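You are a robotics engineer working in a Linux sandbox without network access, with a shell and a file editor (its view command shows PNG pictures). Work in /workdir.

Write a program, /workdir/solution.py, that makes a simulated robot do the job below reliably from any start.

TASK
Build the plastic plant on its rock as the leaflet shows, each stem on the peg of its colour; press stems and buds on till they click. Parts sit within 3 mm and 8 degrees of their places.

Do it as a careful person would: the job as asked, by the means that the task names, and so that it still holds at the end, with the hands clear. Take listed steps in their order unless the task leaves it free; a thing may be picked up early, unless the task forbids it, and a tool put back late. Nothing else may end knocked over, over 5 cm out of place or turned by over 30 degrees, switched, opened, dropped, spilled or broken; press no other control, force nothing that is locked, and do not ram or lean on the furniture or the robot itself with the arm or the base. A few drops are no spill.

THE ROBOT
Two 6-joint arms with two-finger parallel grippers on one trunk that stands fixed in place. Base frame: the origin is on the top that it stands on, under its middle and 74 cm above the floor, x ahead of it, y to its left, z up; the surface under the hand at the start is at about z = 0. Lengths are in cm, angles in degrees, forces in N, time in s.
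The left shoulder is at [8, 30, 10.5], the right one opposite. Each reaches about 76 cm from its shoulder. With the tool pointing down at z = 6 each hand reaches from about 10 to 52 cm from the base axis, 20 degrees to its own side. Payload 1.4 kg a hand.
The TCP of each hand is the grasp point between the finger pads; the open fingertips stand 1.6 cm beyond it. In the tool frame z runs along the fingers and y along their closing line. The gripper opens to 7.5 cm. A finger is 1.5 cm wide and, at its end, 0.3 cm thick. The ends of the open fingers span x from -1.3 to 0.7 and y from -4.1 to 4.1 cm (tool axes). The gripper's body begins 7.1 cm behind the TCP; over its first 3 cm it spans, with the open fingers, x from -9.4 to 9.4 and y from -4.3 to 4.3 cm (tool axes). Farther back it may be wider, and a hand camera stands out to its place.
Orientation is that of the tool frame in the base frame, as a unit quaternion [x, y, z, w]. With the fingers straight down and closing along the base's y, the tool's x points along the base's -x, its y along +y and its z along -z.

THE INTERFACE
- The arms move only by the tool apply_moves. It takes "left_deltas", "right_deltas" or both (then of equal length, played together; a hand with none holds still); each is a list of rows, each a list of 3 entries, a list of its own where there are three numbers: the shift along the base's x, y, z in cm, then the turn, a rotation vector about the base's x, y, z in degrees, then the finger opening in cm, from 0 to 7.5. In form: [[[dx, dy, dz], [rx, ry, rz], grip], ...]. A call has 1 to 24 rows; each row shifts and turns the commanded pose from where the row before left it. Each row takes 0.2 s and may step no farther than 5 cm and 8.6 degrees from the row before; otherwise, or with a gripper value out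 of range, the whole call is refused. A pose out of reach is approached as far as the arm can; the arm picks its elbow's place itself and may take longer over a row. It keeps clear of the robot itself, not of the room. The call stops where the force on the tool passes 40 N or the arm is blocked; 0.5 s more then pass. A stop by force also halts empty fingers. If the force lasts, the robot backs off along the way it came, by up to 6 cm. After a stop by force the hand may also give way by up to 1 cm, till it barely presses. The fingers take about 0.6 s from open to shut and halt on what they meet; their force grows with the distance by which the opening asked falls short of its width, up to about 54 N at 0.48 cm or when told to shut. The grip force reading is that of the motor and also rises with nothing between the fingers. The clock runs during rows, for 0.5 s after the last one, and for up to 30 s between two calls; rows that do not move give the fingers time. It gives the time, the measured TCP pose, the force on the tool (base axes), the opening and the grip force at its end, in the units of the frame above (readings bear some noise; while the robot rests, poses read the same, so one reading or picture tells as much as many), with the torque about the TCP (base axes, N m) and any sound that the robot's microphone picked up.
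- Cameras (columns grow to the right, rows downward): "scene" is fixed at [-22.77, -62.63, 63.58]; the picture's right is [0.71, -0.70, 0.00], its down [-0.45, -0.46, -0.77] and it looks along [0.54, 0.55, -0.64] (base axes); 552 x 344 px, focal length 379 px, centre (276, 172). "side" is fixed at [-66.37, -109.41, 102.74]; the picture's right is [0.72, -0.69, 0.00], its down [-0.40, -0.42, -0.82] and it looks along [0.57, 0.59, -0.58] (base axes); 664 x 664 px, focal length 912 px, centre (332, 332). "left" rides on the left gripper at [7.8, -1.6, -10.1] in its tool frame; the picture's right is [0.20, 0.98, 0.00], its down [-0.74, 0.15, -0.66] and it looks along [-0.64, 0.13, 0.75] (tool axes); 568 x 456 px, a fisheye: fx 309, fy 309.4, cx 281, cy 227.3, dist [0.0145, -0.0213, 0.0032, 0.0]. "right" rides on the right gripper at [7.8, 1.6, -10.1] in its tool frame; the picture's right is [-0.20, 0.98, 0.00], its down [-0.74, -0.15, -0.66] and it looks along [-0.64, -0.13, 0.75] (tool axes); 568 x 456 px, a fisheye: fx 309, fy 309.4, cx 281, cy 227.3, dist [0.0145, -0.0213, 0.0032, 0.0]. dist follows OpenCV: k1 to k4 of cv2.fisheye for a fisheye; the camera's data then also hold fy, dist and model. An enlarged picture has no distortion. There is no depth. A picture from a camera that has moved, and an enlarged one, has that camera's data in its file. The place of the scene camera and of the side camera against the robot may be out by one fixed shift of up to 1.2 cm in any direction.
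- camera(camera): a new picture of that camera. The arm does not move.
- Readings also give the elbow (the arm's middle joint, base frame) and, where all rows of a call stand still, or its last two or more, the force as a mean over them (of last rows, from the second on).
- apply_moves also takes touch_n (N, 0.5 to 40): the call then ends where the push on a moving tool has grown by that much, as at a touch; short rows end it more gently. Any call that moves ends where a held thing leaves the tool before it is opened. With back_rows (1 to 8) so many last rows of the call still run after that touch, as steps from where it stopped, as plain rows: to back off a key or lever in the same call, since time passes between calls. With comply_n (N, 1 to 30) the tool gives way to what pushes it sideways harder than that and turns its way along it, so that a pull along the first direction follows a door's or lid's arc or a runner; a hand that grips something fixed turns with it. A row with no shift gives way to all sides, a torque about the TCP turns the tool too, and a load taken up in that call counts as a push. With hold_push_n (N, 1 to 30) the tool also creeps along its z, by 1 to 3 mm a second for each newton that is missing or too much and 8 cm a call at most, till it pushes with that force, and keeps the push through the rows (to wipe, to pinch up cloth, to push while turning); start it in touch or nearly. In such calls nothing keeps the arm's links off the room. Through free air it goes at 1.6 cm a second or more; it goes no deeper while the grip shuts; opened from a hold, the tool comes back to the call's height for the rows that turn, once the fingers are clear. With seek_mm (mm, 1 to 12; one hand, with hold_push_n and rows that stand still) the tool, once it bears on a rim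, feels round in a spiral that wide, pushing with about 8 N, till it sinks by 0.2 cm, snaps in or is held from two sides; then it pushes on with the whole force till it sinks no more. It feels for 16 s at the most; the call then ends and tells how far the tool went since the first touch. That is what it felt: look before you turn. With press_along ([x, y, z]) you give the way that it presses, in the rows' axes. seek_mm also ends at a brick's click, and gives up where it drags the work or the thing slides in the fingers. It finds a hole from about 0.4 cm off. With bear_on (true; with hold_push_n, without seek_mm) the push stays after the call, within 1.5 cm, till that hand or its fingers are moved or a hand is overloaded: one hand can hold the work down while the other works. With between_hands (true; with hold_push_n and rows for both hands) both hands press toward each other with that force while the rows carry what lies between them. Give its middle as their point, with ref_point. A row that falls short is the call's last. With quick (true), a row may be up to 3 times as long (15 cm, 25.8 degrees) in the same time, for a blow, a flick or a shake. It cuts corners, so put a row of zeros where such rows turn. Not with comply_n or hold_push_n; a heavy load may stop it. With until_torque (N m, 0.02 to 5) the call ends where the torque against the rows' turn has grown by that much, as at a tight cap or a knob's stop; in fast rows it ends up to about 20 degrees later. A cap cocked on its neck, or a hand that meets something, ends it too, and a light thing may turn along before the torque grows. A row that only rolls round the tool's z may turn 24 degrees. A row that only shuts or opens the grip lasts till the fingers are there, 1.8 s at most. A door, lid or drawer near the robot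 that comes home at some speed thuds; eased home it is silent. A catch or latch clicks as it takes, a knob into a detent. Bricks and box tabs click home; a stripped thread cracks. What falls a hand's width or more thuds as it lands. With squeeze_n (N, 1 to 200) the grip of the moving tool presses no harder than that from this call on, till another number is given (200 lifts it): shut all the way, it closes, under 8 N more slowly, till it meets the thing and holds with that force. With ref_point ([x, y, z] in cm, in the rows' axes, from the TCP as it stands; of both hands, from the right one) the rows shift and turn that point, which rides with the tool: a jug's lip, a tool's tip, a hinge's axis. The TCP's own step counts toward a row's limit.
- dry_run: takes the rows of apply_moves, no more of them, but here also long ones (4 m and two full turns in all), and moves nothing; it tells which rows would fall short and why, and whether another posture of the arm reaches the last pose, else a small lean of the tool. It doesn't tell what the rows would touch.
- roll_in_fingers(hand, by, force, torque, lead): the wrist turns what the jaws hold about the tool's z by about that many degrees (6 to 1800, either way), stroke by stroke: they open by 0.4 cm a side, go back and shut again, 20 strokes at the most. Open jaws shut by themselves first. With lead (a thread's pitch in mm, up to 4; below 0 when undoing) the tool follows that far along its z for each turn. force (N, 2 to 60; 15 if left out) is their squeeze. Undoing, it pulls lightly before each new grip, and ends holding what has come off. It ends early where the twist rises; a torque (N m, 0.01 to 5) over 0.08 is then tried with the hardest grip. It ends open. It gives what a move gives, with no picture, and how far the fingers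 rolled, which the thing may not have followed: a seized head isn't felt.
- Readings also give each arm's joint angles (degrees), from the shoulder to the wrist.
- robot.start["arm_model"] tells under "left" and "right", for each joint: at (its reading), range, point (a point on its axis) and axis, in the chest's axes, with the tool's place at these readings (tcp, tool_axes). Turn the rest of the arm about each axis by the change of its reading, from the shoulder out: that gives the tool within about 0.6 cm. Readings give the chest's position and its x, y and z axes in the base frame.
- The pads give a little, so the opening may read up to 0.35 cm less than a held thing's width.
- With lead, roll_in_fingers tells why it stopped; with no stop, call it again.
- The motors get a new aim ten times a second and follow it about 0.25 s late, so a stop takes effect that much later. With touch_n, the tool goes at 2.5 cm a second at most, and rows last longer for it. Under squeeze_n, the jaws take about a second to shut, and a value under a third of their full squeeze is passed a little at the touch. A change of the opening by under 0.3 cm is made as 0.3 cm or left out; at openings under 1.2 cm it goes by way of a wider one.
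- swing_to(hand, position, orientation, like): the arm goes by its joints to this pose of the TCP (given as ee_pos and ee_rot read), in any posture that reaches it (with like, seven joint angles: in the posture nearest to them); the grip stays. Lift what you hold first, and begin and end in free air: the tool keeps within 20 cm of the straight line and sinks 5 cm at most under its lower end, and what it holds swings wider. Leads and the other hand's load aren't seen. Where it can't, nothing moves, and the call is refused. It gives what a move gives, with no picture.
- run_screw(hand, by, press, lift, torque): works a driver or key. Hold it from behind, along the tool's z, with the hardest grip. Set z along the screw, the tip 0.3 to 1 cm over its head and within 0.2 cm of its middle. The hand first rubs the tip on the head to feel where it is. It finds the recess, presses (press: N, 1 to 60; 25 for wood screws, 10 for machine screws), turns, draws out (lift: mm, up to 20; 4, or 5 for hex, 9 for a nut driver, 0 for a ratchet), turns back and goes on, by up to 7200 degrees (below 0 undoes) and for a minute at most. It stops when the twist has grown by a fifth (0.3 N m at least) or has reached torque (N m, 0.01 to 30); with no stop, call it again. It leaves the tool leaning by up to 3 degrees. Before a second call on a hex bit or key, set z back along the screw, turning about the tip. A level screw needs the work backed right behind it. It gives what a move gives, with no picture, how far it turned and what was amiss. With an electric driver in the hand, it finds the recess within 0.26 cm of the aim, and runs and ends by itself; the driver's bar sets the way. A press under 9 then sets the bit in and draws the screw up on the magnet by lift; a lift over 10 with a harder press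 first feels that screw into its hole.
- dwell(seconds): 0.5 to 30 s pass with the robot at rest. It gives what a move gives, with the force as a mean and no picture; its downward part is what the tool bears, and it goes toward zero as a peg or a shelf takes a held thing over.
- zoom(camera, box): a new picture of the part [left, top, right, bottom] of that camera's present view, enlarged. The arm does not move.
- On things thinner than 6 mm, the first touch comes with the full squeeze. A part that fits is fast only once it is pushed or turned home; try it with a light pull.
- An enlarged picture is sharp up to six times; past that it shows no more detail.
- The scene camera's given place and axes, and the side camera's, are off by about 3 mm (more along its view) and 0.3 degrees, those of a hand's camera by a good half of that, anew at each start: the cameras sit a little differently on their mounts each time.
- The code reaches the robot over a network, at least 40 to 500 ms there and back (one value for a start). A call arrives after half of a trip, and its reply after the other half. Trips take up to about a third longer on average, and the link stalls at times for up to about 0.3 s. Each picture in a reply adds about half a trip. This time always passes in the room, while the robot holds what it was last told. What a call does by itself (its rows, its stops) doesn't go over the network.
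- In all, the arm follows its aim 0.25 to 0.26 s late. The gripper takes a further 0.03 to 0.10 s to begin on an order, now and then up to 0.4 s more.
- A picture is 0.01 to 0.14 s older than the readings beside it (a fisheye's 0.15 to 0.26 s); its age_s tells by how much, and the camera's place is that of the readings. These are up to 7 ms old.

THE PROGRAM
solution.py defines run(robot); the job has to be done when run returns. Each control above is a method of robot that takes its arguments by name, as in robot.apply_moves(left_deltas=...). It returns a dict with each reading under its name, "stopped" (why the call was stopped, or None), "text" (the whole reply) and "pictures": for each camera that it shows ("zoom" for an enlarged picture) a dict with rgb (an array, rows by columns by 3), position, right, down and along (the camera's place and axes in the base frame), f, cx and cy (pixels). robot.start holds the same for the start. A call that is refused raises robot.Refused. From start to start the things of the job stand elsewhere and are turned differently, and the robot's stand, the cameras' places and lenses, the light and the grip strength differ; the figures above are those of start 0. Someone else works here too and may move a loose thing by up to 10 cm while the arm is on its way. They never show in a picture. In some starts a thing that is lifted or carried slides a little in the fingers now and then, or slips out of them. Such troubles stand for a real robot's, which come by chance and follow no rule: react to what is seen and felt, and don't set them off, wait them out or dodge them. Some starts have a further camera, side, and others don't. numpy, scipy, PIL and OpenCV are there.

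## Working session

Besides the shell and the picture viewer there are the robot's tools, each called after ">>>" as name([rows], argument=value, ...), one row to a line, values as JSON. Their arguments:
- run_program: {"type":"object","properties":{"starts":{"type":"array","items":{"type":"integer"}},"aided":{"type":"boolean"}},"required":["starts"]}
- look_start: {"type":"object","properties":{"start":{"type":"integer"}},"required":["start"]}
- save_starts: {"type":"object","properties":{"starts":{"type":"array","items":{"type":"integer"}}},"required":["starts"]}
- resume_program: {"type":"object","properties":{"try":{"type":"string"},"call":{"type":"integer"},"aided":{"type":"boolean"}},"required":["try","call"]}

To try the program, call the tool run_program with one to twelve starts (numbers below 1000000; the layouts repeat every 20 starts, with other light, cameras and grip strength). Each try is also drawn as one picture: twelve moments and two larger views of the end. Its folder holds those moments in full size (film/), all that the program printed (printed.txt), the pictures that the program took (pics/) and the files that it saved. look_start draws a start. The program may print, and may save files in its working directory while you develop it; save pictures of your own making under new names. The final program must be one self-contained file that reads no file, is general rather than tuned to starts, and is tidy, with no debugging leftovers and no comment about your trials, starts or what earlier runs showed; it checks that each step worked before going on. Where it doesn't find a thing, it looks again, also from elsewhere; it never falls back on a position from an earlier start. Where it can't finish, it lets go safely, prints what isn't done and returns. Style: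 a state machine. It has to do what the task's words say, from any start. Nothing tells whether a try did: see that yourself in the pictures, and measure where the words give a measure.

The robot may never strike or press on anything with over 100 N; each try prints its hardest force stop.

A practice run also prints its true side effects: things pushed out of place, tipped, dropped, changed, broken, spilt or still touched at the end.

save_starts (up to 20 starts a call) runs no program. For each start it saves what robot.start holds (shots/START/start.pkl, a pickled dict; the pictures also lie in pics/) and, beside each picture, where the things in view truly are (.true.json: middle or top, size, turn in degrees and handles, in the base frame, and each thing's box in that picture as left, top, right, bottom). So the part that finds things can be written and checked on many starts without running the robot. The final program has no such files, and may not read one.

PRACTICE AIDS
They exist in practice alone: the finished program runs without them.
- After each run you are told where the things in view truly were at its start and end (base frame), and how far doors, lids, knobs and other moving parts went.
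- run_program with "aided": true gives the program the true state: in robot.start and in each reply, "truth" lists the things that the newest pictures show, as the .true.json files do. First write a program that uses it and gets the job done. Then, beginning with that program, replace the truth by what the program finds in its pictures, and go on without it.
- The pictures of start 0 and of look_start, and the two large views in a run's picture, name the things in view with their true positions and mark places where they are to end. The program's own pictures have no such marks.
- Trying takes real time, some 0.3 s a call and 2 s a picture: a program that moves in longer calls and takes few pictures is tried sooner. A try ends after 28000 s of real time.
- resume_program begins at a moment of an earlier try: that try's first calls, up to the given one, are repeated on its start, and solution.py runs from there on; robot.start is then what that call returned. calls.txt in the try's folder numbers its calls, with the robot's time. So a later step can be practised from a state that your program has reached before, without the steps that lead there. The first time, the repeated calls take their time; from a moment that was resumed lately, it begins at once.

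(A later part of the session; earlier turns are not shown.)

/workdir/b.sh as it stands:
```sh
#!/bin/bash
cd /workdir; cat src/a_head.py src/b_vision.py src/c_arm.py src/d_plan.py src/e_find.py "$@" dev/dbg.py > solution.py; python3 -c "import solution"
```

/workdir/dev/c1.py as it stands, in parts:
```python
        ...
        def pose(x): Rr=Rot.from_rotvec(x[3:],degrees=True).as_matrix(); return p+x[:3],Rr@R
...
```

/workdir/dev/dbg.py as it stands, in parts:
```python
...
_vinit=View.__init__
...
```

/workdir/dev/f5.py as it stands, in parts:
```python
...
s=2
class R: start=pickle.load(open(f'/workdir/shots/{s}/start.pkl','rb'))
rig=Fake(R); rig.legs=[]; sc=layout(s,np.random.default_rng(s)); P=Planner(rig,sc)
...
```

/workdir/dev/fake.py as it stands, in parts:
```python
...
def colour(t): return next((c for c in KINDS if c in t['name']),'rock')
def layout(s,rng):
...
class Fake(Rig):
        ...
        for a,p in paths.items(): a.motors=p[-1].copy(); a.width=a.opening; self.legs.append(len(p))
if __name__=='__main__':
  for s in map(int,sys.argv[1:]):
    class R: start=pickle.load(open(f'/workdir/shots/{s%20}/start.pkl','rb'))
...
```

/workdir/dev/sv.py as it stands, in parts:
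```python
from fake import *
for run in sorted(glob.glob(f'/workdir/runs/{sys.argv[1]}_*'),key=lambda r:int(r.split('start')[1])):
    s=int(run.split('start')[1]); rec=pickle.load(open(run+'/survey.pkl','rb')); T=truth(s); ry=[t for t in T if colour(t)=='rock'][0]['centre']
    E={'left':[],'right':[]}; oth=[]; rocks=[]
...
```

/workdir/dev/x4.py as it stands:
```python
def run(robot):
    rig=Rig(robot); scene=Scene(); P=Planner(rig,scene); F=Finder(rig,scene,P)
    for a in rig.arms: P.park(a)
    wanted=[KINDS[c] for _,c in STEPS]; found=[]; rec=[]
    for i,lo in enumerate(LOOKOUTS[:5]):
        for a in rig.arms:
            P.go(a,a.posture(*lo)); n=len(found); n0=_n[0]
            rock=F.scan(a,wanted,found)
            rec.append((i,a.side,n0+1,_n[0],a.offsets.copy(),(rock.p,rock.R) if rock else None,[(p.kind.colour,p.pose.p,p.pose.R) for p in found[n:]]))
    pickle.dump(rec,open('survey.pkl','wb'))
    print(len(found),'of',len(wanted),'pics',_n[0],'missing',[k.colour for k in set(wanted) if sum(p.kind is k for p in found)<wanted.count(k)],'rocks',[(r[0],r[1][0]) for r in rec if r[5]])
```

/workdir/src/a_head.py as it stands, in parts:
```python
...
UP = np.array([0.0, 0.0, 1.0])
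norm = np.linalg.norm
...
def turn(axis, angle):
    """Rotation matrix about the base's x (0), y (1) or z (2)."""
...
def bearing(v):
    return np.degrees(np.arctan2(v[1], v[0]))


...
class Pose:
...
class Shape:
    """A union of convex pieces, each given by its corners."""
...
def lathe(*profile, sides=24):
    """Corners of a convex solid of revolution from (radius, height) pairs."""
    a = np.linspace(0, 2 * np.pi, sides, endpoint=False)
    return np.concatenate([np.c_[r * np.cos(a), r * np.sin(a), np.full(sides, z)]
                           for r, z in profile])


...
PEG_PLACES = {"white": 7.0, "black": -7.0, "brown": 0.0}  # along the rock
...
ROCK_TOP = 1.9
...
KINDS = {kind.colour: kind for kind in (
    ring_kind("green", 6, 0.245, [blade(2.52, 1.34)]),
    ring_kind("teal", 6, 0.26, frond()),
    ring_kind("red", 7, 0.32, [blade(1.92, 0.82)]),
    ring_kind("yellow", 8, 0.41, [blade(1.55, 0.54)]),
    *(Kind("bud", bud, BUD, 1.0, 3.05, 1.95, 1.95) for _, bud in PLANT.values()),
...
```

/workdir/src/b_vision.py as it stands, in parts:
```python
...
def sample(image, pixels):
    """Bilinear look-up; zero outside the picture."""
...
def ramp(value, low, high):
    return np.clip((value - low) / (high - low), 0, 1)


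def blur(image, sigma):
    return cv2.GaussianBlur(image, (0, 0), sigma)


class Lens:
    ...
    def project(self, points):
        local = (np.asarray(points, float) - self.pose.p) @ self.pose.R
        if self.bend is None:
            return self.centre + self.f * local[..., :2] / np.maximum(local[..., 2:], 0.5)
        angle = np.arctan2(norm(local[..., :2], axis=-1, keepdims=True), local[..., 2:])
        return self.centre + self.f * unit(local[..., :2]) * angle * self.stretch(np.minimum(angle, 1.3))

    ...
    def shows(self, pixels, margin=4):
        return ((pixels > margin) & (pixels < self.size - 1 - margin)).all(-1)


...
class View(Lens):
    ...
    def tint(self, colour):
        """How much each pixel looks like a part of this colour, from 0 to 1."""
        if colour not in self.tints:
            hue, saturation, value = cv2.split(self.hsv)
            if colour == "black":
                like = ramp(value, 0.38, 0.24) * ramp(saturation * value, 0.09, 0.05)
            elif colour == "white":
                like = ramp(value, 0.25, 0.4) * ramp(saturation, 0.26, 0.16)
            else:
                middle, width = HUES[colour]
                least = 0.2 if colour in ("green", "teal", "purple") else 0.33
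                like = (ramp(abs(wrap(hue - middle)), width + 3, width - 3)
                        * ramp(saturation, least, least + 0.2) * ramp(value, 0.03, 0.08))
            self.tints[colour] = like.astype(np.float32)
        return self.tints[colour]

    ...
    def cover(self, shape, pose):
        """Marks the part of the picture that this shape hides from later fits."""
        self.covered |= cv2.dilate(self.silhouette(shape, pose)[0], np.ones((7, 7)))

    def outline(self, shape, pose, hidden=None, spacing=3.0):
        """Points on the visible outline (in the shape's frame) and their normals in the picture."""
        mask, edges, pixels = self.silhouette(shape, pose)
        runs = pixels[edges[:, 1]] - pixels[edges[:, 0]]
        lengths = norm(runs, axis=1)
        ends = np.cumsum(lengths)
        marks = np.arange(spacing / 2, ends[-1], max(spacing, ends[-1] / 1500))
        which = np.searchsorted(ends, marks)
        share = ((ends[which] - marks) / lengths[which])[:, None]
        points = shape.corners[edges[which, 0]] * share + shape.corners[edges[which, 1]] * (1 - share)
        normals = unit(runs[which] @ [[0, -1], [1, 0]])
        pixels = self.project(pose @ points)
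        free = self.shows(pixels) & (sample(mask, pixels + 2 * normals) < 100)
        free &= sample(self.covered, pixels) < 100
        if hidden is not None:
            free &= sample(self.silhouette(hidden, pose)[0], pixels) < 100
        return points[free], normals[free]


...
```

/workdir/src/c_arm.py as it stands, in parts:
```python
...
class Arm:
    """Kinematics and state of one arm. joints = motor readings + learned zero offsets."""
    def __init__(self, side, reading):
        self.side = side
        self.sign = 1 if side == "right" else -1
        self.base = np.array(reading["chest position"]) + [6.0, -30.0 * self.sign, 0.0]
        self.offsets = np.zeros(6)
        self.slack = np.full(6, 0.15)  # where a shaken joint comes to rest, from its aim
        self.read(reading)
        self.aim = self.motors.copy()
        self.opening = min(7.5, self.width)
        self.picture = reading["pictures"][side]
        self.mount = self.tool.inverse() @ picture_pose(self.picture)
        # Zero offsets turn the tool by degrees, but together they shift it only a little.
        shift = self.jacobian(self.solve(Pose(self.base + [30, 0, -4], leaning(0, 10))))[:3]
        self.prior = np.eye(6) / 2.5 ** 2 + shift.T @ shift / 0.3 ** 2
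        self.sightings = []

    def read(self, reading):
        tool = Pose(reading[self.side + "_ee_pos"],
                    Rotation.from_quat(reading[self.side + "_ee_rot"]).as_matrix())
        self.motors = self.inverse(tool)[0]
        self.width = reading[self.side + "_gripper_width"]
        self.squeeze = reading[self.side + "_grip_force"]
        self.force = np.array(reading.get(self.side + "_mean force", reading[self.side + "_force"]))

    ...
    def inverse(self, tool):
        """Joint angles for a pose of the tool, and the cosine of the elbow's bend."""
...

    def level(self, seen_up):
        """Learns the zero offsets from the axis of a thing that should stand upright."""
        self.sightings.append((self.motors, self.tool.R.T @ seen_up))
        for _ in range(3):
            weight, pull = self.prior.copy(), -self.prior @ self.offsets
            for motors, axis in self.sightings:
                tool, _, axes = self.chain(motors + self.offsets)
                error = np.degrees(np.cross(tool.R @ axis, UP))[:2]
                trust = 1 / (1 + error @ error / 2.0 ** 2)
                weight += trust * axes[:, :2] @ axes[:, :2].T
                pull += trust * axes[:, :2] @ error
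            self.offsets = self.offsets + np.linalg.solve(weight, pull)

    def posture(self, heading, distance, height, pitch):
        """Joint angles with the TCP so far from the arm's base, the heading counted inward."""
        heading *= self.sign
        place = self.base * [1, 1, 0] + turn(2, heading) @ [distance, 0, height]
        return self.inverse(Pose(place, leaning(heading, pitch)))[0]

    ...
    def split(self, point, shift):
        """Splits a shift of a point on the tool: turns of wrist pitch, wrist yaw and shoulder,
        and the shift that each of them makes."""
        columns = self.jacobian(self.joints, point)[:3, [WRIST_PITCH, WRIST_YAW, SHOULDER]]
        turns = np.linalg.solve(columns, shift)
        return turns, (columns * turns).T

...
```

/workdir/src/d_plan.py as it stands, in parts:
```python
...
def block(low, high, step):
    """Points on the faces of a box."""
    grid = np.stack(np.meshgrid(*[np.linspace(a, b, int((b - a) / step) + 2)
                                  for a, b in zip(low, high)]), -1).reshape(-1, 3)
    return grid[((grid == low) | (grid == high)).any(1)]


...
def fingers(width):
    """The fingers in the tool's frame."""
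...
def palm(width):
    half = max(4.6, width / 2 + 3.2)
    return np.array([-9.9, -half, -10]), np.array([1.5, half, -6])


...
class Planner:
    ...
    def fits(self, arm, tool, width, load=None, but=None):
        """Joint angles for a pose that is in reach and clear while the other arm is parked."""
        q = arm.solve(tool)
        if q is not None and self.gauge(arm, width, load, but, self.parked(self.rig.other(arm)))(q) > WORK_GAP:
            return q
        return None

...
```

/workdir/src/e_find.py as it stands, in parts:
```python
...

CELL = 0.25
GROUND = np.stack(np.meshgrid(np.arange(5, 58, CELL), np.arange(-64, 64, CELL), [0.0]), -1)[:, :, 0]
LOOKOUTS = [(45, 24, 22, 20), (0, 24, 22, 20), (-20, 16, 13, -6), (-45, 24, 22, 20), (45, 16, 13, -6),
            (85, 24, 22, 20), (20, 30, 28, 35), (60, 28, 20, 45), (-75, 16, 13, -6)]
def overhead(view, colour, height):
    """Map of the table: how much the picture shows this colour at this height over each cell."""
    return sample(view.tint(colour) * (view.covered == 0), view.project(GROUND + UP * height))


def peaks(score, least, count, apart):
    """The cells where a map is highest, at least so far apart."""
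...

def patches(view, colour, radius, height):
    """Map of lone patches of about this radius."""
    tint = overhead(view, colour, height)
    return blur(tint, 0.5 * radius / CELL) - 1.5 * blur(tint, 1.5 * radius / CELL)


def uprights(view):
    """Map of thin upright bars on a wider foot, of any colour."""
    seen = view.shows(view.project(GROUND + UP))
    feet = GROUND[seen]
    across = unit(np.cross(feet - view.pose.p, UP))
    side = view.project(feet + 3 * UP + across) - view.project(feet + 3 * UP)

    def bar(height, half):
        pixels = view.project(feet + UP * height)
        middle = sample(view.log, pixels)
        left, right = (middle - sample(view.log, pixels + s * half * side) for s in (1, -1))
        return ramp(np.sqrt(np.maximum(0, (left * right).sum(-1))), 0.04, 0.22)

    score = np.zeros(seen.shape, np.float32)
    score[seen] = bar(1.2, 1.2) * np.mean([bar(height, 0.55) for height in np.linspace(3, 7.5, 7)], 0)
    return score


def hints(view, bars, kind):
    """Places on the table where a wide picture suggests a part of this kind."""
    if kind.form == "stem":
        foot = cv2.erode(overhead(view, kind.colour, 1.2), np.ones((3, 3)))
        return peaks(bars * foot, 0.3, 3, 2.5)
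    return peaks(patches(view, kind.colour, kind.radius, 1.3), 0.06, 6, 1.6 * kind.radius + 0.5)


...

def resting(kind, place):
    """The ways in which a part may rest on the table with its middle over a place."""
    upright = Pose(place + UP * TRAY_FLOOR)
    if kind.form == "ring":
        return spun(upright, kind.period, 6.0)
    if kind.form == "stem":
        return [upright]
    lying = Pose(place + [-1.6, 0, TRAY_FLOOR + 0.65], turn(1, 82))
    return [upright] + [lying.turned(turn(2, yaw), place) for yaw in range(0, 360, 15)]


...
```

View /workdir/tmp/m.png

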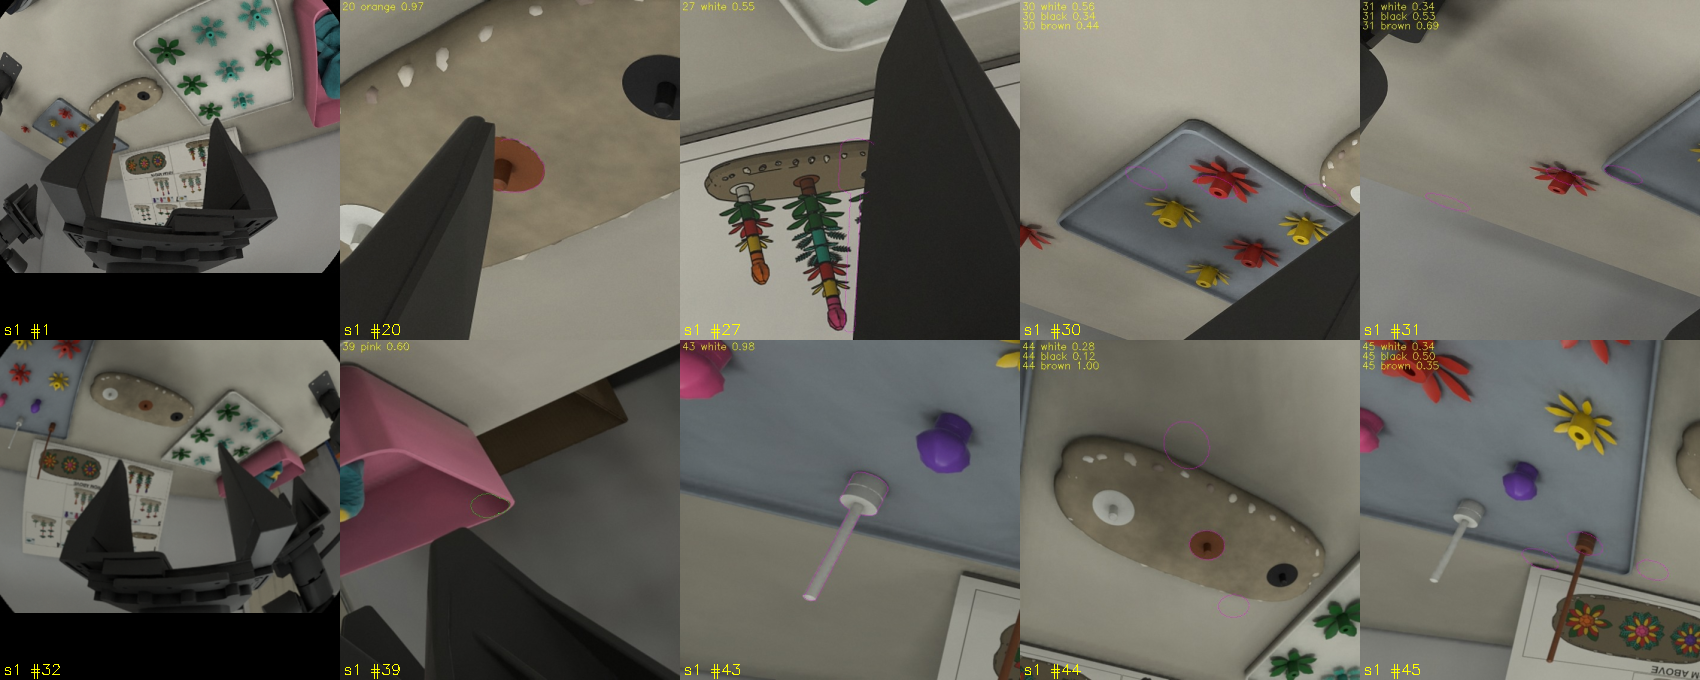

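```bash
cd /workdir && python3 - <<'E'
s=open('src/c_arm.py').read()
a=s.index('    def level(self'); b=s.index('    def posture(self')
s=s[:a]+s[b:]
a=s.index('        # Zero offsets turn the tool by degrees'); b=s.index('    def read(self')
s=s[:a].rstrip()+'\n\n'+s[b:]
open('src/c_arm.py','w').write(s)

s=open('src/e_find.py').read()
a=s.index('def patches('); b=s.index('def uprights(')
s=s[:a]+'''def patches(view, colour, radius, height):
    """Map of lone patches of about this radius."""
    tint = overhead(view, colour, height)
    _, labels, stats, _ = cv2.connectedComponentsWithStats(np.uint8(tint > 0.2))
    tint *= (stats[:, cv2.CC_STAT_AREA] * CELL ** 2 < 6 * radius ** 2 + 12)[labels]
    return blur(tint, 0.5 * radius / CELL) - blur(tint, 1.5 * radius / CELL)


'''+s[b:]
a=s.index('def hints('); b=s.index('def resting(')
s=s[:a]+'''def hints(view, kind):
    """Places near the camera and in plain view where a wide picture suggests a part of this kind."""
    if kind.form == "stem":
        foot = cv2.erode(overhead(view, kind.colour, 1.2), np.ones((3, 3)))
        places = peaks(uprights(view, kind.colour) * foot, 0.3, 3, 2.5)
    else:
        places = peaks(patches(view, kind.colour, kind.radius, 1.3), 0.1, 6, 1.6 * kind.radius + 0.5)
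    bulk = lathe((0.8 * kind.radius, 0.5), (0.8 * kind.radius, min(kind.height, 5)), sides=8)
    return [place for place in places if norm((place - view.pose.p)[:2]) < SIGHT
            and view.bares(place + bulk) > 0.8]


def rock_hints(view):
    """Poses of the rock that a wide picture suggests: a brown disc between a white and a black."""
    light = sample(view.log.mean(-1), view.project(GROUND + UP * ROCK_TOP))
    contrast = blur(light, 0.6 / CELL) - blur(light, 2.0 / CELL)
    maps = {stem: cv2.dilate(blur(overhead(view, stem, ROCK_TOP), 0.5 / CELL) * ramp(contrast, 0, full),
                             np.ones((5, 5))) for stem, full in (("white", 0.15), ("black", -0.3))}
    found = []
    for middle in peaks(patches(view, "brown", 1.35, ROCK_TOP), 0.12, 4, 3):
        rocks = [Pose(middle + UP * ROCK_TOP, turn(2, yaw)) for yaw in range(0, 360, 3)]
        scores = 1.0
        for stem, tint in maps.items():
            places = np.array([rock @ [PEG_PLACES[stem], 0, 0] for rock in rocks])
            scores = scores * sample(tint, (places - GROUND[0, 0])[:, :2] / CELL)
        found.append((scores.max(), rocks[scores.argmax()]))
    return [rock for score, rock in sorted(found, key=lambda entry: -entry[0]) if score > 0.12]


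'''+s[b:]
s=s.replace('''def uprights(view):
    """Map of thin upright bars on a wider foot, of any colour."""
    seen = view.shows(view.project(GROUND + UP))
''','''def uprights(view, colour):
    """Map of thin upright bars on a wider foot of this colour."""
    foot = cv2.erode(overhead(view, colour, 1.2), np.ones((3, 3)))
    seen = foot > 0.3
    if not seen.any():
        return foot * 0
''')
s=s.replace('''        return ramp(np.sqrt(np.maximum(0, (left * right).sum(-1))), 0.04, 0.22)
''','''        if colour == "white":
            left, right = np.maximum(left, 0), np.maximum(right, 0)
        return ramp(np.sqrt(np.maximum(0, (left * right).sum(-1))), 0.04, 0.22)
''')
s=s.replace("    return score\n\n\ndef hints","    return score * foot\n\n\ndef hints")
s=s.replace('''        foot = cv2.erode(overhead(view, kind.colour, 1.2), np.ones((3, 3)))
        places = peaks(uprights(view, kind.colour) * foot, 0.3, 3, 2.5)''','''        places = peaks(uprights(view, kind.colour), 0.3, 3, 2.5)''')
s=s.replace("CELL = 0.25\n","CELL = 0.25\nSIGHT = 40.0  # how far from the camera's foot point parts are looked for\n")
open('src/e_find.py','w').write(s)
s=open('src/b_vision.py').read()
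s=s.replace('''    def outline(self, shape, pose''','''    def bares(self, points):
        """The share of these points that lies in the picture and is not hidden."""
        pixels = self.project(points)
        return (self.shows(pixels) & (sample(self.covered, pixels) < 100)).mean()

    def outline(self, shape, pose''')
open('src/b_vision.py','w').write(s)
E
./b.sh dev/x4.py; cat > dev/h1.py <<'E'
from fake import *
def load(run,v):
    m=dict(v['meta']); m['rgb']=cv2.imread(f"{run}/v/raw_{v['n']:03d}.png")[...,::-1].copy()
    V=object.__new__(View); S._vinit(V,m,Pose(*v['cam'])); return V
if __name__=='__main__':
  for run in sorted(glob.glob(f'/workdir/runs/{sys.argv[1]}_*'),key=lambda r:int(r.split('start')[1])):
    s=int(run.split('start')[1]); rec=pickle.load(open(run+'/survey.pkl','rb')); VS={v['n']:v for v in pickle.load(open(run+'/views.pkl','rb'))}
    st=pickle.load(open(f'/workdir/shots/{s}/start.pkl','rb')); sc=layout(s,np.random.default_rng(0)); out=[]; seen=set()
    for i,side,n0,n1,off,rock,parts in rec:
        V=load(run,VS[n0]); a=Arm(side,st); tool=V.pose@a.mount.inverse()
        V.cover(fingers(7.5),tool); V.cover(Shape(block(*palm(7.5),3.0)),tool)
        if n1>n0: V.pose=Pose(*VS[n1]['cam'])
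        o=[]
        for k in KINDS.values():
            for p in hints(V,k):
                d,j=min((norm((q.middle-p)[:2]),j) for j,q in enumerate(sc.loose) if q.kind is k)
                if d>5.5: o.append(f'{k.colour[:3]}{p[:2]-[0,sc.rock.p[1]]}'.replace('. ',' '))
                else: seen.add(j)
        for r in rock_hints(V): o.append('ROCK' if norm(r.p-sc.rock.p)<5 and abs(bearing(r.R[:,0])+90)<12 else 'badrock')
        if o: out.append(f'{side[0]}{i}:'+','.join(o))
    print(s,'miss',[p.kind.colour for j,p in enumerate(sc.loose) if j not in seen],*out)
E
cd dev; python3 h1.py 021; python3 - <<'E'
from fake import *
out=[]
for run in sorted(glob.glob('/workdir/runs/021_*')):
    L=pickle.load(open(run+'/fits.pkl','rb')); by={}
    for l in L:
        if l['reach']==2.0: by.setdefault(l['n'],{})[l['colour']]=l
    for n,d in by.items():
        if min(l['q'] for l in d.values())>.7:
            c=d['white']['cam'][0]; P={k:c+(l['pose'][0]-c)*(1.9-c[2])/(l['pose'][0]-c)[2] for k,l in d.items()}
            out.append([norm(P['white']-P['brown']),norm(P['black']-P['brown']),np.mean([l['pose'][0][2] for l in d.values()])])
out=np.array(out); print(len(out),np.median(out,0).round(2).tolist(),out.std(0).round(2).tolist())
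E
```

```text
0 miss [] l0:whi[25  18.5],whi[32.8 34.5],ROCK r0:ora[35.5  1.5],ora[ 49.2 -16.5],ora[ 47.2 -16.2],ROCK l1:yel[39.8 53.8],yel[40.5 57.5],yel[44 59.],ora[40.5 59.2],whi[33.8 36 ],whi[33.8 18.2],bla[37.8 39.2],bla[33.2 39.2] r1:ora[34.2 -0.5],ora[ 47.8 -17.5],whi[ 56.2 -15 ],whi[ 51.8 -26.2],bro[ 41.5 -35.8],ROCK l2:tea[34.2 45.8],red[27.8 42.8],red[27.5 50.8] r2:whi[ 30.5 -26.2],badrock l3:red[31.5 63.5],red[53.5 40 ],red[42  41.5],yel[40  51.8],yel[41  56.2] r3:bro[ 39.2 -36.2] l4:whi[17.8 20.2] r4:whi[18.5 -2.5],badrock,badrock
1 miss ['red'] l0:whi[33.2 34 ] r0:ora[33.2 -1 ],ora[ 47.5 -16.8],bla[ 50  -17.1],ROCK,badrock l1:yel[40.2 53.7],yel[40.5 57.5],yel[44 59.],whi[34.2 18.2],whi[34.8 36 ],bla[38.5 37.2],bla[33.2 37.2] r1:red[55.2 -9.1],yel[53.8 -9.8],yel[53.5 -4 ],ora[ 43.8 -16.3],ora[56.5 -8.3],pur[54.8 -3.8],pin[55.2 -9.3],whi[49.5 -6.3],bro[ 39  -33.5],badrock l2:tea[34.2 45.5],red[27.8 42.5],red[27.2 49.2] r2:bla[ 22.8 -34 ],badrock l3:yel[39.8 52.2],yel[40.8 57 ] r3:bro[ 20.2 -40.8],bro[ 37.5 -32.3],badrock l4:red[28.2 40.7],red[27 50.],red[27 45.] r4:whi[ 10.8 -17.8],badrock,badrock
2 miss [] l0:ora[33.2 -0.5],whi[52.8 16.5],ROCK,badrock r0:ora[33.5  0.2],ora[ 46.8 -16.5],bro[ 40.2 -34 ],ROCK,badrock l1:yel[40.2 56 ],yel[41  59.8],whi[33.2 34.8],whi[50.2  6.8],whi[32.8 18.5] r1:ora[ 45.5 -16.8],ora[ 54  -12.2],whi[ 52.8 -14.5],badrock l2:tea[32.5 45.2] r2:ora[ 44.5 -16.5],whi[ 28.8 -35.5],bla[  8.5 -40.5],badrock l3:tea[44.8 58.5],yel[39.5 52.5],yel[40.2 56.2] r3:bla[ 32 -66.] r4:whi[ 10.2 -26.8],whi[ 17.8 -13.8],bro[ 40 -34.],badrock,badrock
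3 miss [] l0:ora[34.2  1 ],ROCK r0:ora[32.5  1 ],ora[ 46.8 -15.2],bro[ 41  -33.2],bro[ 25.5 -16.8],ROCK l1:yel[38.2 56.2],yel[39 60.],ora[34.8  1 ],pin[37.2 61.8],whi[32.8 35 ],whi[33.8 19 ] r1:ora[ 45  -16.2],ora[ 56.2 -18.8],ora[ 53.8 -11.2],whi[ 53.8 -24.8],bla[ 39.8 -35.5],bro[ 41  -34.5],badrock r2:ora[ 45.8 -14.8],ora[ 44  -15.8],whi[ 28.5 -35.2],bla[  9.5 -40.2],bro[ 14.8 -31.5],badrock l3:yel[39.8 54 ],yel[40.2 57.8],pin[47.2 61.8],whi[34.8 36.2] l4:whi[18  9.] r4:whi[ 10.2 -26.5],whi[ 17.5 -13.5],whi[  5  -20.5],bro[ 39.5 -33 ],bro[ 15.5 -30.8],badrock,badrock
4 miss [] l0:ora[34   0.1],whi[52.5 17.9],ROCK,badrock r0:ora[33.5  0.1],ora[ 46.8 -16.4],bro[ 40  -33.9],ROCK l1:yel[39.8 55.4],yel[40.5 59.1],whi[34  18.4],whi[33.8 34.9],badrock r1:ora[ 45.8 -16.6],whi[ 53  -13.9],whi[ 31  -18.9],bla[ 39.5 -35.4],bro[ 40.8 -34.9],badrock r2:ora[ 45.8 -15.9],ora[ 44  -16.9] l3:yel[40.5 53.1],yel[41  56.9],whi[34  35.6] l4:whi[10.2 22.4],bla[21.8 15.1],bla[ 5  -0.6] r4:whi[ 10.2 -27.4],bro[ 39.2 -34.1],badrock,badrock
5 miss [] l0:badrock r0:ora[32.5 -1.2],ora[ 44.5 -18.5],whi[ 51.5 -10.8],ROCK l1:yel[39.5 54.2],yel[40 58.],yel[43.2 60 ],whi[54.2 33.5],whi[33.5 36 ],whi[54.2 22.2] r1:ora[33.2  0.5],ora[ 45.2 -17 ],bro[ 38  -34.2] l2:tea[33.8 46.2],red[26.8 51.8] r2:whi[  9.5 -29.8] l3:yel[39.8 52.5],yel[40.5 57.2] r3:bro[ 39.5 -34.2],badrock l4:red[28 42.],red[27.2 49.2] r4:ora[ 46.2 -19.2]
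6 miss [] l0:ora[34.2  0.2],ora[ 46.5 -17 ],ROCK,badrock r0:bro[ 40.8 -33 ],ROCK l1:ora[32.8 -0.2],ora[ 44.8 -17 ],bla[32.2  6.8],bro[32   0.2],ROCK r1:badrock l2:ora[32.8 -1.5],bla[32.8  5.2],ROCK r2:bla[  8.5 -58.8],bla[ 36  -36.5] l3:pin[44.5 41.8],pin[40.8 41.8],pin[46.8 41.8],whi[52.2 18.8] l4:whi[10.5  1.5],whi[23  13.2] r4:whi[ 17.8 -33.5],whi[ 10.2 -46.5],bro[  9.5 -35.8]
7 miss [] l0:ora[33 -2.],whi[32.8 33.8],whi[52.8 20.8],badrock r0:ora[35.5  1.8],ora[ 48.5 -16.5],whi[37.5 15.8],ROCK l1:red[37.8 41.5],red[28.2 42.5],red[33.5 41.8],yel[40.2 55.8],yel[40.8 59.5],whi[52.8 10.5],whi[46.5 23.2],whi[33.2 32.5],bla[37.5 38.5] r1:ora[35.8  0 ],ora[ 48.8 -17.5],bla[ 51.5 -35.5],bro[ 40.8 -35.5],badrock l2:tea[33.5 46 ],red[29  42.2] r2:bla[ 25  -38.8],bla[ 22.5 -36.8],badrock,badrock l3:tea[44 61.],red[30  60.2],yel[39.8 53.8],yel[40.2 57.5],yel[43.5 59.5],bla[34  41.5] r3:whi[ 31.8 -36.2],bro[ 40.2 -37.2],badrock l4:whi[ 5.8 22.2] r4:pin[ 45  -25.5],whi[ 10.5 -22 ],bla[ 25.2 -14.2],bro[ 41.2 -35.5],badrock,badrock
8 miss [] l0:ora[33.8 -1 ],ROCK r0:ora[32.2  2.8],ora[ 46.8 -13.2],whi[ 51  -21.2],bro[ 41.5 -31.5],ROCK,badrock l1:yel[39.8 57 ],yel[36.5 55 ],whi[55.5 22 ],whi[33.5 18.5] r1:ora[ 46  -15.5],ora[ 54 -11.],whi[ 52  -13.2],bla[ 40.8 -35.2],bro[ 42  -34.2],badrock l2:red[29.2 43.2],red[33.5 42.5] r2:ora[ 44  -15.5],whi[ 26.8 -35 ],bro[ 17.8 -40.5] l3:yel[39.8 54.8],yel[40  58.5],pin[38.2 61.8],whi[33  36.2] r3:bro[ 39.8 -34.5],badrock l4:whi[ 5  16.2] r4:whi[ 18.8 -12.2],whi[ 10.2 -26 ],bro[ 39.2 -31 ],badrock,badrock,badrock,badrock
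10 miss [] l0:ora[33.5 -0.8],ROCK r0:ora[33  -0.8],ora[ 47  -16.8],whi[ 51.5 -25 ],whi[ 54  -23.2],bro[ 41.2 -34.5],ROCK,badrock l1:yel[39.2 56.2],yel[39.8 60 ],whi[33.5 18.5] r1:yel[ 55  -16.8],yel[ 54.8 -11.8],ora[ 43.8 -16.5],ora[ 56.2 -16.8],whi[ 50.5 -13.8],badrock l2:whi[26 28.],whi[39  22.2] r2:ora[ 44  -14.8],ora[ 42.2 -15.8],bro[ 15.8 -36.8],badrock,badrock l3:yel[40  54.2],yel[40.2 58 ],whi[33.2 36.2] r4:whi[  7  -22.5],bro[ 40.2 -33.8],badrock,badrock
18 [6.98, 6.99, 1.69] [0.17, 0.2, 0.45]
```

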